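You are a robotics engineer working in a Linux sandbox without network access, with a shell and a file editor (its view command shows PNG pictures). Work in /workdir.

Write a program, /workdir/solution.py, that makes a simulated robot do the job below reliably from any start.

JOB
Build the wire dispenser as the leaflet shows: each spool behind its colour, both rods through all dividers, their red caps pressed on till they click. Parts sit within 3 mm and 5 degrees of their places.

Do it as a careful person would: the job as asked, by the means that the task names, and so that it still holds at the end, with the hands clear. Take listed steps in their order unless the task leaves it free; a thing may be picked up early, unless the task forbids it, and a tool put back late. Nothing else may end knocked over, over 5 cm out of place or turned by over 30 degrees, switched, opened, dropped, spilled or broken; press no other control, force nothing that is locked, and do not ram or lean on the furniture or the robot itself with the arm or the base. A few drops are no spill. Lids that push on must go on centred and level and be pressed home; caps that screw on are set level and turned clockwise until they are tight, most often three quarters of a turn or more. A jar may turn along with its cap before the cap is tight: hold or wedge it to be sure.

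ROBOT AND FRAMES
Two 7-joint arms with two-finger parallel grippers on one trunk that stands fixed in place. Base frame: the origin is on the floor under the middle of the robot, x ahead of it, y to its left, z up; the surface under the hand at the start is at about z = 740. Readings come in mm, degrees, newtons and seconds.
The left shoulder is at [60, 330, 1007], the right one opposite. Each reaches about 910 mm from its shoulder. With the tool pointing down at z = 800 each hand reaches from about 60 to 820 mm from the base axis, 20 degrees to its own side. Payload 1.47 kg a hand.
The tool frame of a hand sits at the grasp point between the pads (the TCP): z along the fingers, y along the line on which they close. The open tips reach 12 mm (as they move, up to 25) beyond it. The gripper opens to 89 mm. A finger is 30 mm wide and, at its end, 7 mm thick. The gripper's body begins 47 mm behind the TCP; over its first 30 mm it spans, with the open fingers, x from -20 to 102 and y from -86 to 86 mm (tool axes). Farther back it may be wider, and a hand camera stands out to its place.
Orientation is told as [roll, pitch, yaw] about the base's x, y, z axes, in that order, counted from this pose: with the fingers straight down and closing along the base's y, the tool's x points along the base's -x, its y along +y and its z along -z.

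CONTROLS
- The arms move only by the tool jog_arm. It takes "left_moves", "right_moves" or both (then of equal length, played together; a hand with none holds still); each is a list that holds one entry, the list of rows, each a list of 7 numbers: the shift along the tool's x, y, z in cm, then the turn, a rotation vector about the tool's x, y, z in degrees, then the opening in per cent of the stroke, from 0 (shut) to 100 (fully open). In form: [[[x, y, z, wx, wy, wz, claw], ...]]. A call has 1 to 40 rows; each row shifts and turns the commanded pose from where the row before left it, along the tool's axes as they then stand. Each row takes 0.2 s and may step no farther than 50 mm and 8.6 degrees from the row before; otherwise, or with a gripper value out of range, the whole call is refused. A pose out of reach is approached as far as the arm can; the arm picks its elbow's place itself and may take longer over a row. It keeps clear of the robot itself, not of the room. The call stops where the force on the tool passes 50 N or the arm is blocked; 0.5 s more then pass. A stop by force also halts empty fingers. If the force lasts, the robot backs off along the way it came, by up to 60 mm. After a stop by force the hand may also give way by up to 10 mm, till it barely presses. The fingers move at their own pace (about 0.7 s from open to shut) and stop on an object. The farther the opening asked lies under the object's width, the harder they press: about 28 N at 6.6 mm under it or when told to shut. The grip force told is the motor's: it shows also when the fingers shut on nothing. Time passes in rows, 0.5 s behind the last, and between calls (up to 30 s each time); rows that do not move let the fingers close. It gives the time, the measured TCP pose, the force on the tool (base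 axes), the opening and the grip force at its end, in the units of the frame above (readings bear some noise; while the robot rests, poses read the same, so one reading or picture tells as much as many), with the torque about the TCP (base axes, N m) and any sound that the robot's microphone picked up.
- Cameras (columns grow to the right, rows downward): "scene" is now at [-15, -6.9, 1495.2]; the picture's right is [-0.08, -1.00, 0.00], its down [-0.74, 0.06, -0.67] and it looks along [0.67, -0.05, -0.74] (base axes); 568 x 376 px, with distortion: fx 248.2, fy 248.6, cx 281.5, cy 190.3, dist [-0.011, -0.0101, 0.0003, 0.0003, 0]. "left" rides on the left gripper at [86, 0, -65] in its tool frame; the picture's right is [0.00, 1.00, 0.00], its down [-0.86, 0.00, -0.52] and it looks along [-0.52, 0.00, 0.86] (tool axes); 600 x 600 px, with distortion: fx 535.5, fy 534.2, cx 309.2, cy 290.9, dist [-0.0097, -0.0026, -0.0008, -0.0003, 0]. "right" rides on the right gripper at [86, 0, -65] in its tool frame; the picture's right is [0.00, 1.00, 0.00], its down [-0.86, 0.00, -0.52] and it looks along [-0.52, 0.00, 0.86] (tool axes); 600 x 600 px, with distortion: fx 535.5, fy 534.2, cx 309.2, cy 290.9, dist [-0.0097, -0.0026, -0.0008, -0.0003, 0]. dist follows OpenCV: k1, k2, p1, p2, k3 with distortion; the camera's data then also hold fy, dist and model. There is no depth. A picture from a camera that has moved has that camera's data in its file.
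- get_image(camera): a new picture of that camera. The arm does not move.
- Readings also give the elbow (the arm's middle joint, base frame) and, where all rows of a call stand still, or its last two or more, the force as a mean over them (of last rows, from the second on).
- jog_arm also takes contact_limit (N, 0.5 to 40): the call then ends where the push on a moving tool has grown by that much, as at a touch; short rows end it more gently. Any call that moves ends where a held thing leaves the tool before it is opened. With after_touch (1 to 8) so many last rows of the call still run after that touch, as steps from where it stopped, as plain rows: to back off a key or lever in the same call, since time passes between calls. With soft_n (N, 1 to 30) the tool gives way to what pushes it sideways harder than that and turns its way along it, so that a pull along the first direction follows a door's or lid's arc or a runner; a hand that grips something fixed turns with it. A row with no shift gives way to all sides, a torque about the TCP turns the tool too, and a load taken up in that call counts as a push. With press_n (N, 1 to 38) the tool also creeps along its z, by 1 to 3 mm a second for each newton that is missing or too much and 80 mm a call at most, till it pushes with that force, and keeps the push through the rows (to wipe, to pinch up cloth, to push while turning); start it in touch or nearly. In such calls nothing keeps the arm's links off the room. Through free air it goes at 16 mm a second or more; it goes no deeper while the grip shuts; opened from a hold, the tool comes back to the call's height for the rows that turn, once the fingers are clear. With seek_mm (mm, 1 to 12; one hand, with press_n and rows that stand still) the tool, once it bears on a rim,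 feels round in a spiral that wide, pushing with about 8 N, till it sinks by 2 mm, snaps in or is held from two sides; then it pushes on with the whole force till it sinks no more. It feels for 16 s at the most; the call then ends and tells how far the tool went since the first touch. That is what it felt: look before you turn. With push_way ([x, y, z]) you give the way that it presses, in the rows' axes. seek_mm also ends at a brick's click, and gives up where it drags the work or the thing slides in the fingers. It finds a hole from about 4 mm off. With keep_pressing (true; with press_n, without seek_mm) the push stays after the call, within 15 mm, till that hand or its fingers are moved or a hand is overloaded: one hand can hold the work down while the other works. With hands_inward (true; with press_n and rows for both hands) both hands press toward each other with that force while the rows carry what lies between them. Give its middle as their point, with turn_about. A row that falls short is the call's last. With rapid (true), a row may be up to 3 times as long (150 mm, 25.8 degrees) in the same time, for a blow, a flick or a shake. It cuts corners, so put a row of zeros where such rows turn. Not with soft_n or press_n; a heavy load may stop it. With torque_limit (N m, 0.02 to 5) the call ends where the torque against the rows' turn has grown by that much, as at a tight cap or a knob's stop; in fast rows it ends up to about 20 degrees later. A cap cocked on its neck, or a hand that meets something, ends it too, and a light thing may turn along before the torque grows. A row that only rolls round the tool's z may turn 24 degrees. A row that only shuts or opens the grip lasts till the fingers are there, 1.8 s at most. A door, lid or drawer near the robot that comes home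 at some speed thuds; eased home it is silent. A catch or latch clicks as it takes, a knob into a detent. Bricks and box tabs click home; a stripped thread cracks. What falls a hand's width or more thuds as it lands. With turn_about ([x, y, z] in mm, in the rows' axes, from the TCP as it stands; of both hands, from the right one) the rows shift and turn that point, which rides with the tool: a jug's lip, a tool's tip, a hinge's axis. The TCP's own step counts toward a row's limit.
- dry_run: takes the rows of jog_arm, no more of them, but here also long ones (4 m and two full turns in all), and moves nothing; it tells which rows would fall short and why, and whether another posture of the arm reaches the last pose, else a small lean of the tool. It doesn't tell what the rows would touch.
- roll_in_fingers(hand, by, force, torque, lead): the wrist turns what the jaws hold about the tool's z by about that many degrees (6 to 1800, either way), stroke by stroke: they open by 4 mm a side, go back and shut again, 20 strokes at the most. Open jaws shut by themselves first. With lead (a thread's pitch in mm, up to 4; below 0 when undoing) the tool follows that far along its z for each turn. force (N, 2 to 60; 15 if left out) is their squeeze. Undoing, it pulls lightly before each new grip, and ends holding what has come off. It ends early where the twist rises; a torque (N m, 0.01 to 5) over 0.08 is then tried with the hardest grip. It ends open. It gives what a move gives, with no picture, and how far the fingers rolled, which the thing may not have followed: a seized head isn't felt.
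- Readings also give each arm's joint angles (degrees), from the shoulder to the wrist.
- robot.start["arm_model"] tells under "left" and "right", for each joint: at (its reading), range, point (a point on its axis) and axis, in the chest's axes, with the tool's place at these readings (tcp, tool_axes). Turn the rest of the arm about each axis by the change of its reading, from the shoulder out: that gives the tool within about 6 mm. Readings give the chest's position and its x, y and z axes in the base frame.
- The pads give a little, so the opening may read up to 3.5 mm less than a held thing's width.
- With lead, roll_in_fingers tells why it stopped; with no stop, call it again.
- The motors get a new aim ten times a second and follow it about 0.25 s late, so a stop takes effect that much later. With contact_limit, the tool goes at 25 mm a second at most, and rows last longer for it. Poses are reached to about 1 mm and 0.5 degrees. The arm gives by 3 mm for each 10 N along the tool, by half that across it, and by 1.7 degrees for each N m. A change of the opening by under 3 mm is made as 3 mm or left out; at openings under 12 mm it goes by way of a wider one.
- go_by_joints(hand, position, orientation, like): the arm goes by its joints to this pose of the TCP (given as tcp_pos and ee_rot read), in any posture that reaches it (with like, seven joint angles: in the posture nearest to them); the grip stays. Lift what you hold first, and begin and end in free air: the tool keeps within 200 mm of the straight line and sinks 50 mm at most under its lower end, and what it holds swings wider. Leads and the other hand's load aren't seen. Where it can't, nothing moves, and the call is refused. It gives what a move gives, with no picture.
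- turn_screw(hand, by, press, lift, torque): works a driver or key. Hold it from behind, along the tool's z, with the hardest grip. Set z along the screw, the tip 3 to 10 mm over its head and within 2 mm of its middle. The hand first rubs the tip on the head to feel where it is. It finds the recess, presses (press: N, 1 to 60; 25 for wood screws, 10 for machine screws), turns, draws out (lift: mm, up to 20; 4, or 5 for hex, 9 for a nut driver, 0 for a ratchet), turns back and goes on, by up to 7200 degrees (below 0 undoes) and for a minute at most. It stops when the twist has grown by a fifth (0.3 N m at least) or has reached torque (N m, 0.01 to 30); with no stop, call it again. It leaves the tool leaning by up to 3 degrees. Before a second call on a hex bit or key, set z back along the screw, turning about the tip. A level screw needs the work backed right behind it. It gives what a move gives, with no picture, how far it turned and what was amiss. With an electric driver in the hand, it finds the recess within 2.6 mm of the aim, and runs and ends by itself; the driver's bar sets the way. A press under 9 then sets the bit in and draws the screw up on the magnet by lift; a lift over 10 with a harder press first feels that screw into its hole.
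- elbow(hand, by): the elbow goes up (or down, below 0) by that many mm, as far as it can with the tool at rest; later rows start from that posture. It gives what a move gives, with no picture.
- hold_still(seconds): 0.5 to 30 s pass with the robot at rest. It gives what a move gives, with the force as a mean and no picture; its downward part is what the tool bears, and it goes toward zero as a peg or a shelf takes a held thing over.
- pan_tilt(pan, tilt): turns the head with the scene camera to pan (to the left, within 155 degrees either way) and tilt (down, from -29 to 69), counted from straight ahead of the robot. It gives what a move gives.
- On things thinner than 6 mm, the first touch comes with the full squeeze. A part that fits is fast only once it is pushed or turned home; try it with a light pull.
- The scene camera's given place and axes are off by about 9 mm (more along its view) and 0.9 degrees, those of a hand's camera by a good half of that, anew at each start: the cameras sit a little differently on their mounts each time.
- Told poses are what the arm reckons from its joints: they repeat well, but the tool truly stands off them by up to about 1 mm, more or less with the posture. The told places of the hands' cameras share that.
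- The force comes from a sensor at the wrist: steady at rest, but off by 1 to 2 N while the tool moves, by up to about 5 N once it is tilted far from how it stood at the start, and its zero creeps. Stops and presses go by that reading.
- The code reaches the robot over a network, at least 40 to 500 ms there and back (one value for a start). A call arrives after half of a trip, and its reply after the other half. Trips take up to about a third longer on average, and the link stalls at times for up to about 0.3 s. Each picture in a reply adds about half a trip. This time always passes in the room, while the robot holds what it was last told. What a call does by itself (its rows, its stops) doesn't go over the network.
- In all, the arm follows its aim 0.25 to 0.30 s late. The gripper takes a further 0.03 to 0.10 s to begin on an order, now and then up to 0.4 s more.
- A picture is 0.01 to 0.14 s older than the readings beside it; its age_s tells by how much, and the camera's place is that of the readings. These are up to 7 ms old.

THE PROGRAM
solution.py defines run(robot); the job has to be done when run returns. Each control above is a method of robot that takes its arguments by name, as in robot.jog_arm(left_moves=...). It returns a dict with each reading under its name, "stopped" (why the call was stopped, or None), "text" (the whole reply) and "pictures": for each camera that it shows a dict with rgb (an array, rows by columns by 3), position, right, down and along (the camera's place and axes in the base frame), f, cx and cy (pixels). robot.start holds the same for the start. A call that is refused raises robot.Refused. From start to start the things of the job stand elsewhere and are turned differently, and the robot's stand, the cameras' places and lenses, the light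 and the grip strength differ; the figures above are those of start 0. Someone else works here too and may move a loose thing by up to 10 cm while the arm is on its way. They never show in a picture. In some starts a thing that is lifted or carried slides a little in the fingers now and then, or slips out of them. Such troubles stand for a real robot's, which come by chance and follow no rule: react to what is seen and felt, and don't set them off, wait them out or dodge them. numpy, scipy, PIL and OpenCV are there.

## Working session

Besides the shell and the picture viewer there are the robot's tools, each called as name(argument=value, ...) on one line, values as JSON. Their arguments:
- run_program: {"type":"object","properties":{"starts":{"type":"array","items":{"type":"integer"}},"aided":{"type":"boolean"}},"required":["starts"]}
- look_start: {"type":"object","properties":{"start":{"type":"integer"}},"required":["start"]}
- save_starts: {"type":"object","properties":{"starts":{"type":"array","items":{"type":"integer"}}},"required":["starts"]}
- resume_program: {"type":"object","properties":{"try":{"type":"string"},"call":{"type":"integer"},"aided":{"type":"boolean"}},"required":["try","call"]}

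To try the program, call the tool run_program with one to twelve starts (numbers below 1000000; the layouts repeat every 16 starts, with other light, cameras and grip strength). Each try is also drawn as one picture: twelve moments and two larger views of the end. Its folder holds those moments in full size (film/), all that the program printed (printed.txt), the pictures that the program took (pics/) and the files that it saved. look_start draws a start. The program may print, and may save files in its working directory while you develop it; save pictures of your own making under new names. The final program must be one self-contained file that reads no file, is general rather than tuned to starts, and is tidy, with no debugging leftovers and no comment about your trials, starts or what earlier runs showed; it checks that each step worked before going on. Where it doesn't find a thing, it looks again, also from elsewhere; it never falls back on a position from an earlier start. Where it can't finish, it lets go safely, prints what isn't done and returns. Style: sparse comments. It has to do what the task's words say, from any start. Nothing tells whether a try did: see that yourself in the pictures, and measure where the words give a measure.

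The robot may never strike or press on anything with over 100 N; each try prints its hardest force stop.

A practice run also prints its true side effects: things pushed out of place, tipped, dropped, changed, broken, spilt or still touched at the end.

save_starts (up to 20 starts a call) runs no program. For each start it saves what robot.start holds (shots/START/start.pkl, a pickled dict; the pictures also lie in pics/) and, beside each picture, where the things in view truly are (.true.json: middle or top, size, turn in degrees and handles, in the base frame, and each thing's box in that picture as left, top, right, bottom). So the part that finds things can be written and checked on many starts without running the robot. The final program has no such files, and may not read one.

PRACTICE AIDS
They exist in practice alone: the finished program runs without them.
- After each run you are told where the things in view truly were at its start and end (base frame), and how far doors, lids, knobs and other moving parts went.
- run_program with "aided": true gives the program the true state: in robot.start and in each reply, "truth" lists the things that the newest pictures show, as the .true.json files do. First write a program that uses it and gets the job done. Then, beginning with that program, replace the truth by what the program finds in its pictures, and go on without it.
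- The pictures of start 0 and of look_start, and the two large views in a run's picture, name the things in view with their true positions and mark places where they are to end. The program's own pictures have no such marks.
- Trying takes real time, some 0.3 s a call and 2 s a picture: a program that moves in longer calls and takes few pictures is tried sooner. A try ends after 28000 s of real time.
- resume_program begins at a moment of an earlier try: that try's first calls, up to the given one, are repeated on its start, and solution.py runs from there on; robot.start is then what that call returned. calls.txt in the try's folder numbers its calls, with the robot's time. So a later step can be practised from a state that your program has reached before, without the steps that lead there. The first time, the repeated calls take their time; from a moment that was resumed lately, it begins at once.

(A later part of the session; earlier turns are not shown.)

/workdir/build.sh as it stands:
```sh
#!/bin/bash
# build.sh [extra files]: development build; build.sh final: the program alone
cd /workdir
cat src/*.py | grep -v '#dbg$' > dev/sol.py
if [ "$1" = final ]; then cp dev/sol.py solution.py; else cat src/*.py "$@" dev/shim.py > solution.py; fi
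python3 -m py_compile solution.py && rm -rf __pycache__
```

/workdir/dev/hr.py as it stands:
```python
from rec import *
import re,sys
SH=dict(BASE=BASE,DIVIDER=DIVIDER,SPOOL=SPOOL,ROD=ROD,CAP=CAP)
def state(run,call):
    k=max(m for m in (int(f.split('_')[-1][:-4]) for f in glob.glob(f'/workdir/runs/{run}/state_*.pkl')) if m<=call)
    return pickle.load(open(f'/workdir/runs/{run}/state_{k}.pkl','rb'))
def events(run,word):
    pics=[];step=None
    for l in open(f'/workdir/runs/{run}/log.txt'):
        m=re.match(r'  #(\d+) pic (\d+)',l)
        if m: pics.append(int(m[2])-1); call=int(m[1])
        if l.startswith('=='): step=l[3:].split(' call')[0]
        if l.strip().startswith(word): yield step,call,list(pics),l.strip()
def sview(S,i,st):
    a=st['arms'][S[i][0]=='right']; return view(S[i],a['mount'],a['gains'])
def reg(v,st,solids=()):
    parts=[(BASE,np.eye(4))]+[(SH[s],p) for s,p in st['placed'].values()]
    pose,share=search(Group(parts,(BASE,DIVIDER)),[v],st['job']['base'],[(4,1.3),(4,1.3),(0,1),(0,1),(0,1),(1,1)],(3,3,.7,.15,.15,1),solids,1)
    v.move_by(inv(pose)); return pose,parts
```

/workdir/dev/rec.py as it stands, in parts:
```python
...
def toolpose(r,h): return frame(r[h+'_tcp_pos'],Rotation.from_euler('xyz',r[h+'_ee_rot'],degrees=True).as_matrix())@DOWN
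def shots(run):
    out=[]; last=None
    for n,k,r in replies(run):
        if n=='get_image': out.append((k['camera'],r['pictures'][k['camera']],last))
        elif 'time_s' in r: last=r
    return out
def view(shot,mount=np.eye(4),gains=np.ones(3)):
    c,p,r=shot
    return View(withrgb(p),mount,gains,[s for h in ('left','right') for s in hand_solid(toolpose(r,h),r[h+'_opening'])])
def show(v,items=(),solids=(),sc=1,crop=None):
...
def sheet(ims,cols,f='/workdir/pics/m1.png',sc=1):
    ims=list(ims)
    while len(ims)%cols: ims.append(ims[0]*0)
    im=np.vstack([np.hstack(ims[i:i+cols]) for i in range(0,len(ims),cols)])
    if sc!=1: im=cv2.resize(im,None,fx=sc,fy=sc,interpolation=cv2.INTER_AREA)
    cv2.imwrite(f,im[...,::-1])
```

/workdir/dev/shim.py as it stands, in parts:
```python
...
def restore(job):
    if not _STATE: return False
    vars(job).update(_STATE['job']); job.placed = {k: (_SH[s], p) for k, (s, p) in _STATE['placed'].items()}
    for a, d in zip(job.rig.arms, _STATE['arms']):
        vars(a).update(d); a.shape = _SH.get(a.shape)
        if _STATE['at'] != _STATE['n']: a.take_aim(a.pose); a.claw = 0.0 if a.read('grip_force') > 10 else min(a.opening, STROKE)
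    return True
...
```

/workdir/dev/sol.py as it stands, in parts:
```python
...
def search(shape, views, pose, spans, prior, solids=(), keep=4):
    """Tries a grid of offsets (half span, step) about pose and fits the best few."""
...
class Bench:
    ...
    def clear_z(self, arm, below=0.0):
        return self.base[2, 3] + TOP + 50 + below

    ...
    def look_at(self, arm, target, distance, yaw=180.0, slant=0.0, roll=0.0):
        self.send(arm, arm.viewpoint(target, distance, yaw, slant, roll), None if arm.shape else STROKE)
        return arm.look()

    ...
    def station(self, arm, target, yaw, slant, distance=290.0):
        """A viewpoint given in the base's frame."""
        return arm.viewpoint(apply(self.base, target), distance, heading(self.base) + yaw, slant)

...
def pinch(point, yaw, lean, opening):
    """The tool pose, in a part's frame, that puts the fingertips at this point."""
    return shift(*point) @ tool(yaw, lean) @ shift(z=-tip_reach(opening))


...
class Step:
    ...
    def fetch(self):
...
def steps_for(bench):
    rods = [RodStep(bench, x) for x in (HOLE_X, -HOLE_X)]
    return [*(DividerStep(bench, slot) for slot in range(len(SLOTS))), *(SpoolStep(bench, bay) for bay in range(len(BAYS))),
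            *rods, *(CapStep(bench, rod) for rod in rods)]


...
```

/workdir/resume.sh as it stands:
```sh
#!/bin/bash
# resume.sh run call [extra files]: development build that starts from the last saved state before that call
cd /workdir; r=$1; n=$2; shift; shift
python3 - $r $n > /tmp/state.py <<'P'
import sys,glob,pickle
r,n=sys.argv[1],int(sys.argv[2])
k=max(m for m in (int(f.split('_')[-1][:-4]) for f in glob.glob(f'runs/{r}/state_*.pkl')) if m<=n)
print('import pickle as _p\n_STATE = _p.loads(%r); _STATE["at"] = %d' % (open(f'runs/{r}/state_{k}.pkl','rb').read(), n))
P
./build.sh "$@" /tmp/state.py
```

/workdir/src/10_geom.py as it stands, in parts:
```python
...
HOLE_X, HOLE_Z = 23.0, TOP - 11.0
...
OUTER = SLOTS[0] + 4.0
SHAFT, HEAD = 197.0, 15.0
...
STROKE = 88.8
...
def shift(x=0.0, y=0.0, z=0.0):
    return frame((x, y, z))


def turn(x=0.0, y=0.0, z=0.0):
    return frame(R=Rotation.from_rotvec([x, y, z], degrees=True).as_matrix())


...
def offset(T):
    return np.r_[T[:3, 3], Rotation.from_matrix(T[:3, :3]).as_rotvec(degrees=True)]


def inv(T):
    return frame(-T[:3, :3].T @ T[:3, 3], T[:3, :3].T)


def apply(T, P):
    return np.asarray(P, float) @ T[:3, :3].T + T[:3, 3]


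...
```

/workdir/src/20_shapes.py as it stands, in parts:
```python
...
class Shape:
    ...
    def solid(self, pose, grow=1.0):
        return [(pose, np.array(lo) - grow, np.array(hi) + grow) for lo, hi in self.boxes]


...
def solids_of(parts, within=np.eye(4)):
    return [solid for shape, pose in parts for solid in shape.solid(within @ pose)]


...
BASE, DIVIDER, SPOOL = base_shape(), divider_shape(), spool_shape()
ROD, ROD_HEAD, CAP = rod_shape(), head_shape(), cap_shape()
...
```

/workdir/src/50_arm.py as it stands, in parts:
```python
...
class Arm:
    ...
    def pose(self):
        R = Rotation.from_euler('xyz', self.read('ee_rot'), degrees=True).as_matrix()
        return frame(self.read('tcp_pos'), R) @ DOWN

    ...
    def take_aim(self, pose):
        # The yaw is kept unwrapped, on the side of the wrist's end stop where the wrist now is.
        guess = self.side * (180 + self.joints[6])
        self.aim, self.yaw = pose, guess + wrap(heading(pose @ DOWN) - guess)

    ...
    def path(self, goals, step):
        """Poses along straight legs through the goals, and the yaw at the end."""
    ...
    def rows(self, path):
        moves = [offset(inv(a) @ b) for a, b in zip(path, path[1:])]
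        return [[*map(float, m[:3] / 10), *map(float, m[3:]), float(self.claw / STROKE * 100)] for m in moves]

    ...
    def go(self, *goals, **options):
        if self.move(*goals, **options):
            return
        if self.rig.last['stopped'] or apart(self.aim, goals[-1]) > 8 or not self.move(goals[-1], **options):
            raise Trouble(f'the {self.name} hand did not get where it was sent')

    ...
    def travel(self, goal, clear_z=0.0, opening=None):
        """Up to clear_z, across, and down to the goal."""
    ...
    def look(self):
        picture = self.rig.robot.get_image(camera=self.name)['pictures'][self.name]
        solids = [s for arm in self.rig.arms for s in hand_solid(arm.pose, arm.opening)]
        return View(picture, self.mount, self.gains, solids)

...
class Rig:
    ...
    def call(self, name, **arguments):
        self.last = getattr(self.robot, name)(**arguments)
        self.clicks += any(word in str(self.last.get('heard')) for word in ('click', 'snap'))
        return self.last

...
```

```bash
cd /workdir && cat > dev/x_drop.py <<'E'
def run(robot):
    import pickle
    b = Bench(robot); restore(b)
    rng = np.random.default_rng(int(abs(b.left.mount[0, 3]) * 1000)); data = []
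    for step in steps_for(b):
        try:
            step.fetch(); arm = step.arm
            p = arm.aim.copy(); p[2, 3] = 937 if step.shape is DIVIDER else 900 if step.shape is SPOOL else 838
            arm.go(p)
            way = (b.base[:3, 3] - p[:3, 3]) * (1, 1, 0) * rng.uniform(0.1, 0.8) + np.r_[rng.normal(0, 15, 2), 0]
            arm.shape = arm.held = None
            goal = shift(*way) @ p @ turn(*rng.normal(0, 4, 3))
            path, arm.yaw = arm.path([goal], 30); rows = arm.rows(path)
            rows += [[0] * 6 + [60.0]] * 3
            for r in rows[-4:]: r[6] = 60.0
            b.rig.call('jog_arm', **{arm.name + '_moves': [rows]}); arm.claw = 0.6 * STROKE; arm.take_aim(arm.pose)
            b.rig.call('hold_still', seconds=2)
            at = arm.pose[:3, 3]; n = b.rig.robot.pics
            for yaw, slant in ((180, 5), (180, 28), (130, 22)): b.look_at(arm, (*at[:2], 760), 370, yaw * arm.side, slant)
            data.append((step.name, n, at)); pickle.dump(data, open('data.pkl', 'wb'))
        except Trouble as t: print(step.name, t)
E
cat > dev/x_rodviews.py <<'E'
def run(robot):
    b = Bench(robot); restore(b)
    step = steps_for(b)[11]; step.fetch(); arm = step.arm
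    for x in (0, -46):
        arm.travel(step.at(x=x, y=-16 - SHAFT), step.at()[2, 3])
        for yaw, slant in ((240, 45), (255, 42), (285, 42), (305, 45), (325, 48), (345, 52)):
            b.left.travel(b.station(b.left, (23 + x, -OUTER - 35, HOLE_Z), yaw, slant, 280), b.clear_z(b.left), STROKE); b.left.look()
E
grep -h '^== divider 1\|== the rear rod' runs/012_start{16,21,27,24}/log.txt; ./resume.sh 012_start16 $(grep '^== divider 1' runs/012_start16/log.txt | awk '{print $NF}') dev/x_drop.py
```

```text
== divider 1 call 62
== the rear rod call 369
== divider 1 call 75
== the rear rod call 398
== divider 1 call 73
== the rear rod call 426
== divider 1 call 75
== the rear rod call 431
```

resume_program(try="012_start16", call=62)

```text
start 16: the program ran to its end; ended at 713 s after 347 calls; force stops 0; side effects: none; picture: runs/013_start16/film.png
truly, at the start (base frame, mm): plywood divider middle [698.0, 323.0, 787.0], turned -90.0 degrees; plywood divider middle [698.0, 286.0, 787.0], turned -90.0 degrees; plywood divider middle [698.0, 249.0, 787.0], turned -90.0 degrees; plywood divider middle [698.0, 212.0, 787.0], turned -90.0 degrees; plywood divider middle [698.0, 175.0, 787.0], turned -90.0 degrees; plywood divider middle [698.0, 138.0, 787.0], turned -90.0 degrees; red spool middle [699.0, -410.0, 771.0], turned -180.0 degrees; yellow spool middle [699.0, -260.0, 771.0], turned -180.0 degrees; green spool middle [699.0, -460.0, 771.0], turned -180.0 degrees; blue spool middle [699.0, -310.0, 771.0], turned -180.0 degrees; black spool middle [699.0, -360.0, 771.0], turned -180.0 degrees; locking rod middle [497.0, -355.0, 761.0], turned 0.0 degrees; locking rod middle [539.0, -355.0, 761.0], turned -180.0 degrees;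 rod cap middle [503.0, 200.0, 758.0], turned -173.0 degrees; rod cap middle [547.0, 200.0, 758.0], turned -173.0 degrees; dispenser base middle [588.0, -70.0, 751.0], turned -90.0 degrees
truly, at the end (base frame, mm): plywood divider middle [619.0, 52.0, 779.0], turned 100.0 degrees; plywood divider middle [656.0, 75.0, 767.0], turned -80.0 degrees; plywood divider middle [710.0, 36.0, 753.0], turned -98.0 degrees; plywood divider middle [600.0, 81.0, 755.0], turned -86.0 degrees; plywood divider middle [742.0, 79.0, 754.0], turned 85.0 degrees; plywood divider middle [669.0, -48.0, 758.0], turned -180.0 degrees; red spool middle [599.0, -303.0, 757.0], turned -25.0 degrees; yellow spool middle [537.0, -211.0, 757.0], turned -48.0 degrees; green spool middle [571.0, -253.0, 757.0], turned 175.0 degrees; blue spool middle [771.0, -223.0, 765.0], turned -36.0 degrees; black spool middle [754.0, -403.0, 757.0], turned -53.0 degrees; locking rod middle [499.0, -154.0, 746.0], turned 15.0 degrees; locking rod middle [531.0, -339.0, 757.0], turned -141.0 degrees; rod cap middle [585.0, 17.0, 768.0], turned 57.0 degrees; rod cap middle [481.0, 58.0, 748.0], turned 77.0 degrees; dispenser base middle [588.0, -70.0, 751.0], turned -90.0 degrees
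```

```bash
cd /workdir && ./resume.sh 012_start21 75 dev/x_drop.py
```

```text
(no output)
```

resume_program(try="012_start21", call=75)

```text
start 21: the program ran to its end; ended at 694 s after 358 calls; force stops 0; side effects: none; picture: runs/014_start21/film.png
truly, at the start (base frame, mm): plywood divider middle [698.0, 423.0, 787.0], turned -90.0 degrees; plywood divider middle [698.0, 386.0, 787.0], turned -90.0 degrees; plywood divider middle [698.0, 349.0, 787.0], turned -90.0 degrees; plywood divider middle [698.0, 312.0, 787.0], turned -90.0 degrees; plywood divider middle [698.0, 275.0, 787.0], turned -90.0 degrees; plywood divider middle [698.0, 238.0, 787.0], turned -90.0 degrees; red spool middle [699.0, -310.0, 771.0], turned -180.0 degrees; yellow spool middle [699.0, -160.0, 771.0], turned -180.0 degrees; green spool middle [699.0, -360.0, 771.0], turned -180.0 degrees; blue spool middle [699.0, -210.0, 771.0], turned -180.0 degrees; black spool middle [699.0, -260.0, 771.0], turned -180.0 degrees; locking rod middle [497.0, -255.0, 761.0], turned 0.0 degrees; locking rod middle [539.0, -255.0, 761.0], turned -180.0 degrees; rod cap middle [503.0, 300.0, 758.0], turned -173.0 degrees; rod cap middle [547.0, 300.0, 758.0], turned -173.0 degrees; dispenser base middle [588.0, 30.0, 751.0], turned -90.0 degrees
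truly, at the end (base frame, mm): plywood divider middle [589.0, 313.0, 752.0], turned 40.0 degrees; plywood divider middle [634.0, 178.0, 760.0], turned -123.0 degrees; plywood divider middle [513.0, 217.0, 744.0], turned -7.0 degrees; plywood divider middle [578.0, 158.0, 763.0], turned -88.0 degrees; plywood divider middle [612.0, 116.0, 799.0], turned -90.0 degrees; plywood divider middle [716.0, 58.0, 744.0], turned -37.0 degrees; red spool middle [556.0, -104.0, 765.0], turned -96.0 degrees; yellow spool middle [635.0, -39.0, 787.0], turned -1.0 degrees; green spool middle [586.0, -206.0, 757.0], turned 57.0 degrees; blue spool middle [604.0, -125.0, 757.0], turned -28.0 degrees; black spool middle [687.0, -70.0, 757.0], turned -58.0 degrees; locking rod middle [587.0, -72.0, 766.0], turned -3.0 degrees; locking rod middle [546.0, -150.0, 779.0], turned -142.0 degrees; rod cap middle [588.0, 237.0, 748.0], turned -142.0 degrees; rod cap middle [551.0, 258.0, 748.0], turned 82.0 degrees; dispenser base middle [588.0, 30.0, 751.0], turned -90.0 degrees
```

```bash
cd /workdir && ./resume.sh 012_start27 431 dev/x_rodviews.py
```

```text
(no output)
```

resume_program(try="012_start27", call=431)

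```text
start 27: the program ran to its end; ended at 703 s after 32 calls; force stops 0; side effects: disp rod is still touched; picture: runs/015_start27/film.png
truly, at the start (base frame, mm): plywood divider middle [698.0, 273.0, 787.0], turned -90.0 degrees; plywood divider middle [698.0, 236.0, 787.0], turned -90.0 degrees; plywood divider middle [698.0, 199.0, 787.0], turned -90.0 degrees; plywood divider middle [698.0, 161.0, 787.0], turned -90.0 degrees; plywood divider middle [698.0, 124.0, 787.0], turned -90.0 degrees; plywood divider middle [698.0, 87.0, 787.0], turned -90.0 degrees; red spool middle [699.0, -460.0, 771.0], turned 180.0 degrees; yellow spool middle [699.0, -310.0, 771.0], turned -180.0 degrees; green spool middle [699.0, -510.0, 771.0], turned -180.0 degrees; blue spool middle [699.0, -360.0, 771.0], turned -180.0 degrees; black spool middle [699.0, -410.0, 771.0], turned 180.0 degrees; locking rod middle [497.0, -405.0, 761.0], turned 0.0 degrees; locking rod middle [539.0, -405.0, 761.0], turned -180.0 degrees; rod cap middle [503.0, 150.0, 758.0], turned -173.0 degrees; rod cap middle [547.0, 150.0, 758.0], turned -173.0 degrees; dispenser base middle [588.0, -120.0, 751.0], turned -90.0 degrees
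truly, at the end (base frame, mm): plywood divider middle [588.0, -208.0, 789.0], turned -90.0 degrees; plywood divider middle [588.0, -172.0, 789.0], turned -90.0 degrees; plywood divider middle [588.0, -138.0, 789.0], turned -90.0 degrees; plywood divider middle [588.0, -102.0, 789.0], turned -90.0 degrees; plywood divider middle [588.0, -67.0, 789.0], turned -90.0 degrees; plywood divider middle [588.0, -33.0, 789.0], turned -90.0 degrees; red spool middle [589.0, -50.0, 792.0], turned 180.0 degrees; yellow spool middle [589.0, -85.0, 792.0], turned 179.0 degrees; green spool middle [589.0, -119.0, 792.0], turned -180.0 degrees; blue spool middle [588.0, -155.0, 792.0], turned 179.0 degrees; black spool middle [588.0, -189.0, 792.0], turned 179.0 degrees; locking rod middle [497.0, -405.0, 761.0], turned 0.0 degrees; locking rod middle [611.0, -334.0, 822.0], turned -180.0 degrees; rod cap middle [503.0, 150.0, 758.0], turned -173.0 degrees; rod cap middle [547.0, 150.0, 758.0], turned -173.0 degrees; dispenser base middle [588.0, -120.0, 751.0], turned -90.0 degrees
FAILED Trouble('the left hand did not get where it was sent')
```

```bash
cd /workdir && grep -v 'register' runs/015_start27/log.txt | tail -32 | head -22 | cut -c1-210; cd dev; python3 - <<'E'
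from rec import *
S=shots('015_start27'); print(len(S))
sheet([show(view(s)) for s in S[3:]],3,sc=0.7)
E
```

```text
  #449 pic 4 left
  #450 l [612.4, -135.5, 964.7] [10.8, -16.8, -107.7] F [1.0, -0.6, -0.8] op 88.8 0.1 elb [258, 210, 1193] j7 110 t 689.2 
  #451 pic 5 left
  #452 l [580.1, -150.8, 972.0] [2.1, -14.6, -75.7] F [1.0, -0.5, -1.0] op 88.8 0.0 elb [237, 188, 1199] j7 145 t 691.5 
  #453 pic 6 left
  elbow left 7 -> -18 3 [ 52.  41. -19.  64.  21.  65. 137.]
  #454 l [580.5, -150.8, 972.1] [2.0, -14.7, -75.8] F [0.7, -0.8, -1.3] op 88.8 0.0 elb [216, 161, 1196] j7 136 t 693.3 
  #455 l [553.8, -165.6, 973.7] [0.2, -14.1, -55.0] F [0.8, -0.5, -0.9] op 88.8 0.1 elb [191, 153, 1206] j7 160 t 695.0 
  #456 pic 7 left
  elbow left 74 -> 24 4 [ 76.  48. -55.  67.  45.  70. 150.]
  #457 l [554.6, -165.2, 973.8] [0.2, -14.1, -55.1] F [1.1, -0.8, -1.0] op 88.8 0.1 elb [185, 145, 1204] j7 158 t 696.3 
  #458 l [554.3, -165.5, 973.3] [-0.1, -14.1, -54.9] F [1.0, -0.5, -0.8] op 88.8 0.2 elb [160, 108, 1178] j7 149 t 697.7 
  #459 l [523.3, -184.6, 968.1] [0.0, -17.1, -35.4] F [1.0, -0.6, -0.8] op 88.8 0.1 elb [115, 95, 1181] j7 171 t 699.4 
  #460 pic 8 left
  elbow left 123 -> 91 6 [  92.   78. -103.   73.   88.   90.  162.]
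  #461 l [523.3, -185.0, 967.9] [0.0, -17.1, -35.3] F [0.8, -0.6, -0.9] op 88.8 0.1 elb [100, 68, 1142] j7 165 t 701.0 
  #462 l [523.5, -184.7, 968.0] [0.1, -17.1, -35.2] F [0.6, -0.8, -0.9] op 88.8 0.0 elb [100, 46, 1092] j7 162 t 702.2 
  #463 l [509.6, -201.8, 964.1] [0.0, -19.0, -24.7] F [0.9, -1.1, -0.8] op 88.8 0.1 elb [88, 40, 1070] j7 175 t 703.3 left hand out of reach, approached as far as the arm can: row 2 (row 2: joint 7 at its end (
Traceback (most recent call last):
  File "solution.py", line 1563, in run
    try: _run(_Rec(robot))
         ~~~~^^^^^^^^^^^^^
8
```

View /workdir/pics/m1.png

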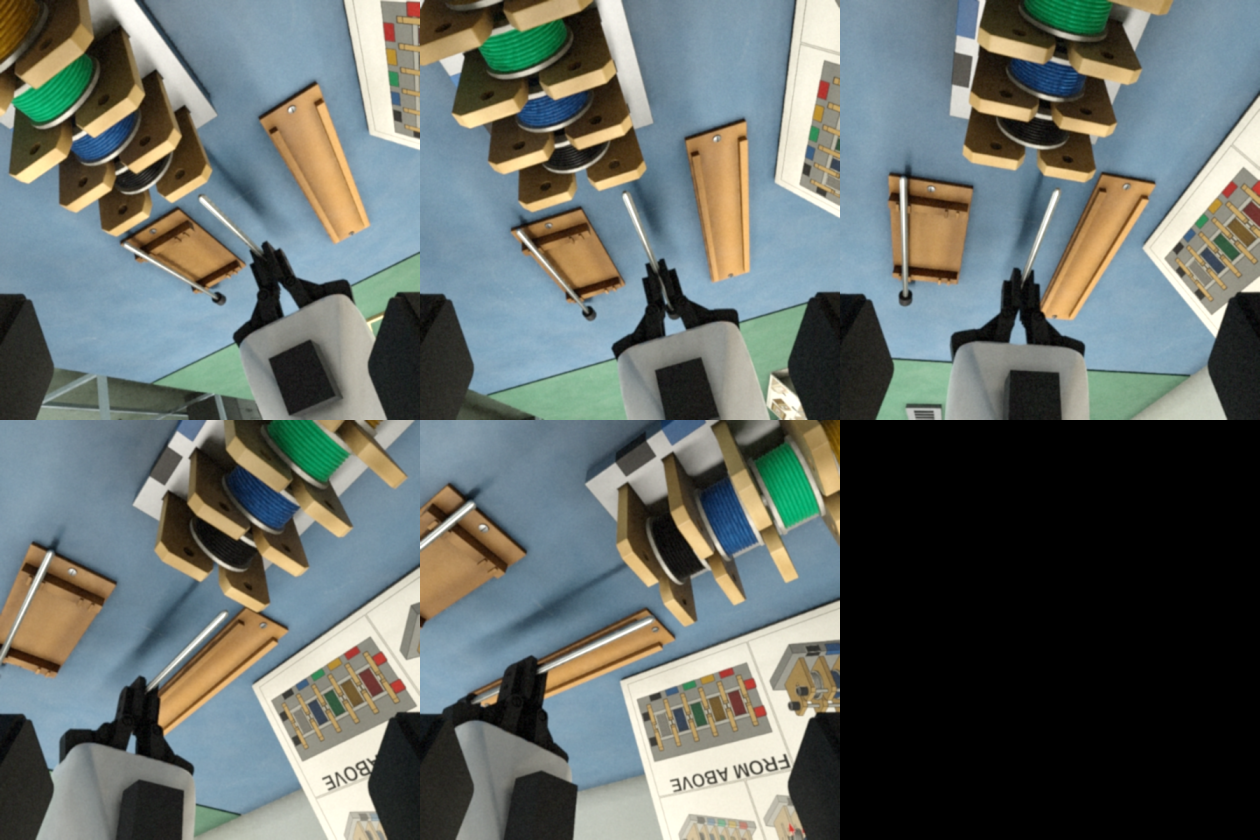

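```bash
cd /workdir/dev && cat > t24.py <<'E'
from hr import *
S=shots('015_start27'); st=state('012_start27',431)
V=[sview(S,i,st) for i in range(3,8)]; tp=toolpose(S[4][2],'right'); held=inv(pinch((0,70,-7),90,0,6))
for v in V: base,parts=reg(v,st,ROD.solid(tp@held,4)); print(offset(base))
guess=inv(base)@tp@held; print(offset(guess))
for ids in ((0,3),(1,3),(0,2),(0,1,2,3),(0,4),(1,4)):
    pose,share=search(ROD,[V[i] for i in ids],guess,[(1,1),(4,2),(7,1),(2,.5),(0,1),(0,1)],(2,4,4,3,.01,.7),solids_of(parts),2)
    print(ids,apply(pose,[(0,91,0),(0,197,0)]).ravel(),round(share,2))
E
python3 t24.py; grep 'hover\|near\|#44[0-8]' ../runs/015_start27/log.txt | cut -c1-150; grep -h -A12 '== the rear rod\|== the front rod' ../runs/012_start*/log.txt | grep 'near' | awk '{printf "%s ", $0}' | tr -s ' ' | fold -w 200; for f in ../runs/012_start*/log.txt; do sed -n '/== the rear rod/,/== the cap/p' $f | grep 'hover' | tr -s ' '; done
```

```text
[ 587.99 -120.08  761.48   -0.04    0.17    0.06]
[ 588.   -120.03  761.28   -0.02    0.22   -0.02]
[ 588.33 -119.67  761.67    0.08    0.15   -0.12]
[ 588.51 -119.58  761.76    0.08    0.08   -0.15]
[ 588.15 -119.97  761.61   -0.03    0.18   -0.28]
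[  24.59 -305.17   55.73   -0.07   -0.18    0.28]
(0, 3) [  23.2  -213.64   60.32   23.18 -107.64   60.79] 0.92
(1, 3) [  23.37 -213.75   60.17   23.21 -107.75   60.65] 0.92
(0, 2) [  23.29 -213.19   60.53   23.28 -107.19   61.08] 0.96
(0, 1, 2, 3) [  23.33 -213.5    60.37   23.21 -107.5    60.83] 0.93
(0, 4) [  23.27 -210.93   60.55   23.08 -104.93   60.53] 0.87
(1, 4) [  22.61 -217.11   52.79   22.28 -111.11   52.36] 0.88
  near [ 539.77 -496.29  752.43   -0.77   -0.     -0.02] 0.83
  #440 r [540.7, -425.4, 814.2] [0.2, 0.6, 90.1] F [0.7, 0.3, -0.3] op 17.2 0.0 elb [185, -392, 1270] j7 88 t 675.6 
  #441 pic 3 right
  hover [ 540.04 -496.73  755.85   -0.85    0.      0.07] [0.77 0.71]
  #442 r [540.0, -426.8, 787.8] [0.0, 0.1, 90.0] F [0.6, 0.4, -0.6] op 17.2 0.0 elb [197, -400, 1262] j7 88 t 677.2 
  #443 r [540.6, -426.9, 773.9] [0.0, 0.1, 90.0] F [0.5, 0.4, -0.4] op 17.2 0.1 elb [204, -408, 1254] j7 90 t 679.5 
  #444 r [540.6, -426.9, 773.8] [0.0, 0.1, 90.0] F [0.3, 0.5, -0.2] op 5.6 26.7 elb [204, -408, 1254] j7 90 t 680.9 
  #445 r [540.2, -427.1, 792.1] [0.0, 0.1, 90.0] F [0.4, 0.5, -1.0] op 5.6 26.5 elb [194, -402, 1261] j7 89 t 682.4 
  #446 r [539.8, -426.0, 835.4] [0.1, 0.1, 90.0] F [0.7, 0.3, -0.9] op 5.6 26.6 elb [172, -388, 1276] j7 86 t 683.5 
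  #447 r [611.5, -355.2, 835.6] [0.0, 0.1, 90.0] F [0.5, 0.2, -0.9] op 5.6 26.5 elb [227, -387, 1247] j7 97 t 685.2 
  #448 l [632.3, -130.0, 959.5] [16.1, -17.9, -124.7] F [0.9, -0.5, -1.3] op 88.8 0.1 elb [275, 220, 1178] j7 91 t 687.3 
 near [ 539.58 -445.86 758.53 0.29 0. 0.08] 0.79 near [ 497.04 -446. 758.21 0.36 0. 0.09] 0.71 near [ 539.24 -444.93 757.86 0.38 0. 0.16] 0.82 near [ 496.46 -445.19 757.32 0.64 0. 0.13] 0.79 near [ 59
0.21 -393.89 759.08 0.16 0. 0.23] 0.77 near [ 547.33 -394. 758.46 0.36 0. 0.25] 0.79 near [ 539.73 -345.6 757.37 0.77 0. 0.1 ] 0.77 near [ 497.11 -345.4 758.38 0.36 0. 0.05] 0.75 near [ 539.2 -395.25 
758.28 0.37 0. 0.09] 0.82 near [ 496.7 -395.43 755.91 0.21 0. 0.13] 0.81 near [ 538.62 -445.73 756.76 0.78 -0. 0.05] 0.7 near [ 539.55 -445.37 756.81 0.53 -0. -0.01] 0.78 near [ 539.58 -496.02 754.06 
-0.56 -0. 0. ] 0.76 near [ 496.77 -495.5 758.31 0.38 0. 0.02] 0.83  hover [ 539.82 -445.56 759.48 -2.24 -0. 0.21] [0.76 0.83]
 hover [ 496.66 -444.87 755.91 0.56 0. 0.01] [0.7 0.82]
 hover [ 539.44 -446. 751.54 0.28 -0. 0.22] [0.75 0.82]
 hover [ 496.41 -445.98 752.7 -0.4 -0. 0.1 ] [0.79 0.8 ]
 hover [ 590.12 -393.25 761.63 -0.89 -0. 0.22] [0.78 0.71]
 hover [ 547.13 -393.53 759.03 -1.76 -0. 0.19] [0.81 0.85]
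 hover [ 539.63 -344.6 758.34 -1.91 -0. -0.01] [0.81 0.92]
 hover [ 497.17 -344.86 760.47 -0.52 0. 0.04] [0.74 0.79]
 hover [ 539.25 -394.63 760.56 -0.6 -0. 0.08] [0.79 0.72]
 hover [ 496.66 -394.52 760.18 -0.43 -0. 0.12] [0.8 0.87]
 hover [ 538.95 -447.17 748.38 0.49 -0. 0.15] [0.72 0.79]
 hover [ 495.68 -444.62 761.75 -1.1 -0. 0.08] [0.8 0.84]
 hover [ 539.58 -446.01 753.68 1.76 -0. 0.01] [0.79 0.76]
 hover [ 539.67 -494.98 761.43 -0.75 -0. 0.01] [0.78 0.72]
 hover [ 496.71 -494.94 759.95 -1.64 0. -0.04] [0.83 0.86]
```

```bash
cd /workdir/dev && python3 - <<'E'
from rec import *
ims=[]
for run in ('013_start16','014_start21'):
    S=shots(run); D=pickle.load(open(f'/workdir/runs/{run}/data.pkl','rb')); print([(d[0],d[1]) for d in D])
    for name,n,at in D: ims.append(show(view(S[n+1])))
sheet(ims,6,sc=0.45)
E
```

```text
[('divider 1', 3), ('divider 2', 8), ('divider 3', 13), ('divider 4', 18), ('divider 5', 23), ('divider 6', 28), ('the red spool', 34), ('the yellow spool', 39), ('the green spool', 44), ('the blue spool', 49), ('the black spool', 54), ('the rear rod', 60), ('the front rod', 65), ('the cap of the rear rod', 72), ('the cap of the front rod', 78)]
[('divider 1', 3), ('divider 2', 8), ('divider 3', 13), ('divider 4', 18), ('divider 5', 23), ('divider 6', 28), ('the red spool', 34), ('the yellow spool', 39), ('the green spool', 44), ('the blue spool', 49), ('the black spool', 54), ('the rear rod', 60), ('the front rod', 65), ('the cap of the rear rod', 72), ('the cap of the front rod', 78)]
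```

View /workdir/pics/m1.png

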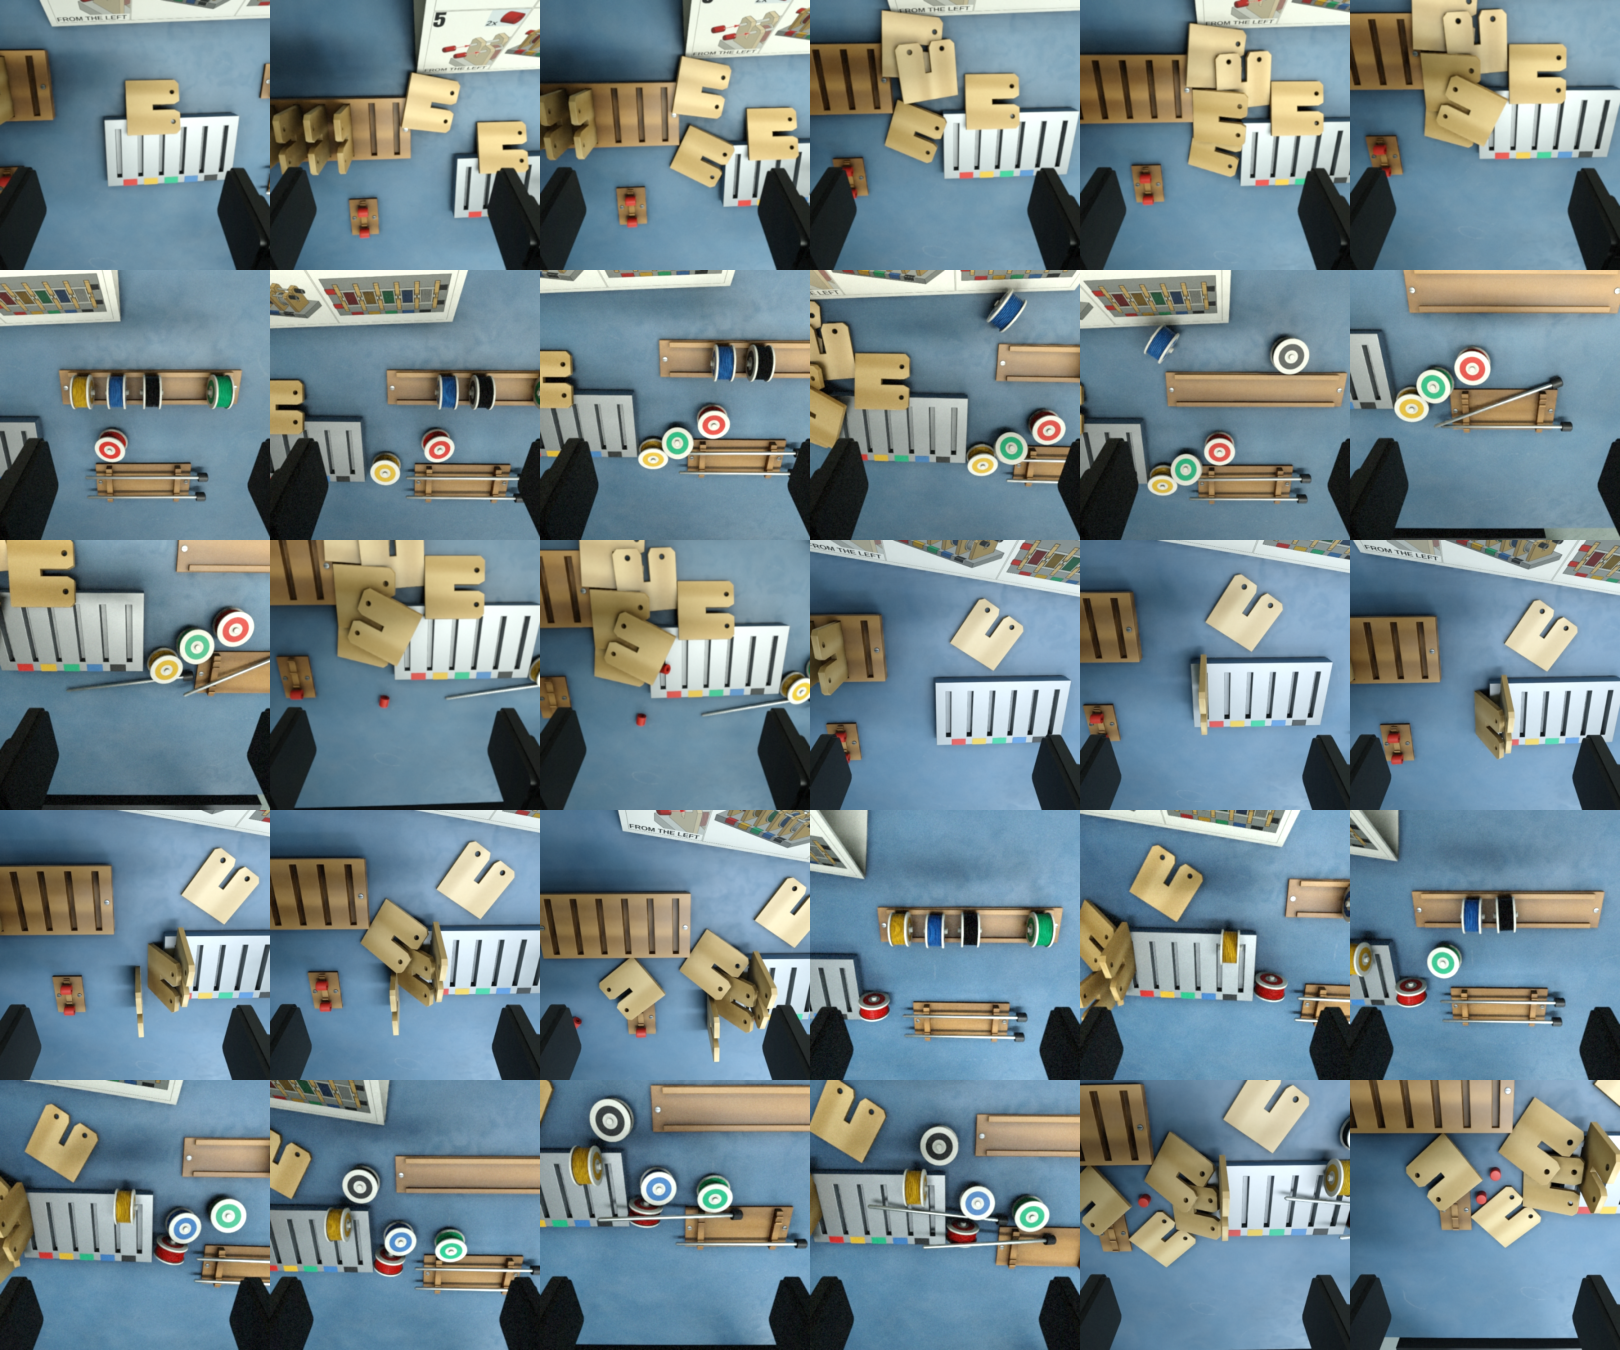

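```bash
cd /workdir/dev && cat > t25.py <<'E'
from hr import *
ims=[]
for run,src,items in (('013_start16','012_start16',[(34,(599,-303,757)),(35,(599,-303,757)),(54,(754,-403,757)),(55,(771,-223,765)),(72,(481,58,748)),(73,(481,58,748)),(79,(585,17,768))]),('014_start21','012_start21',[(72,(551,258,748)),(78,(588,237,748)),(79,(588,237,748))])):
    S=shots(run); st=state(src,80)
    for i,P in items:
        v=sview(S,i,st); im=show(v,(),(),3,(np.array(P,float),150)); ims.append(im)
        print(i, 3*v.focal[0]/((np.array(P)+(0,0,12.5)-v.eye)@v.pose[:3,2]))
sheet(ims,5)
E
python3 t25.py
```

```text
34 4.398443270245772
35 4.136735059785979
54 4.56889516922963
55 4.971980619251684
72 4.176149857203096
73 3.951627645493062
79 4.483023904367593
72 4.302082473518924
78 4.364064879121242
79 4.694117098011296
```

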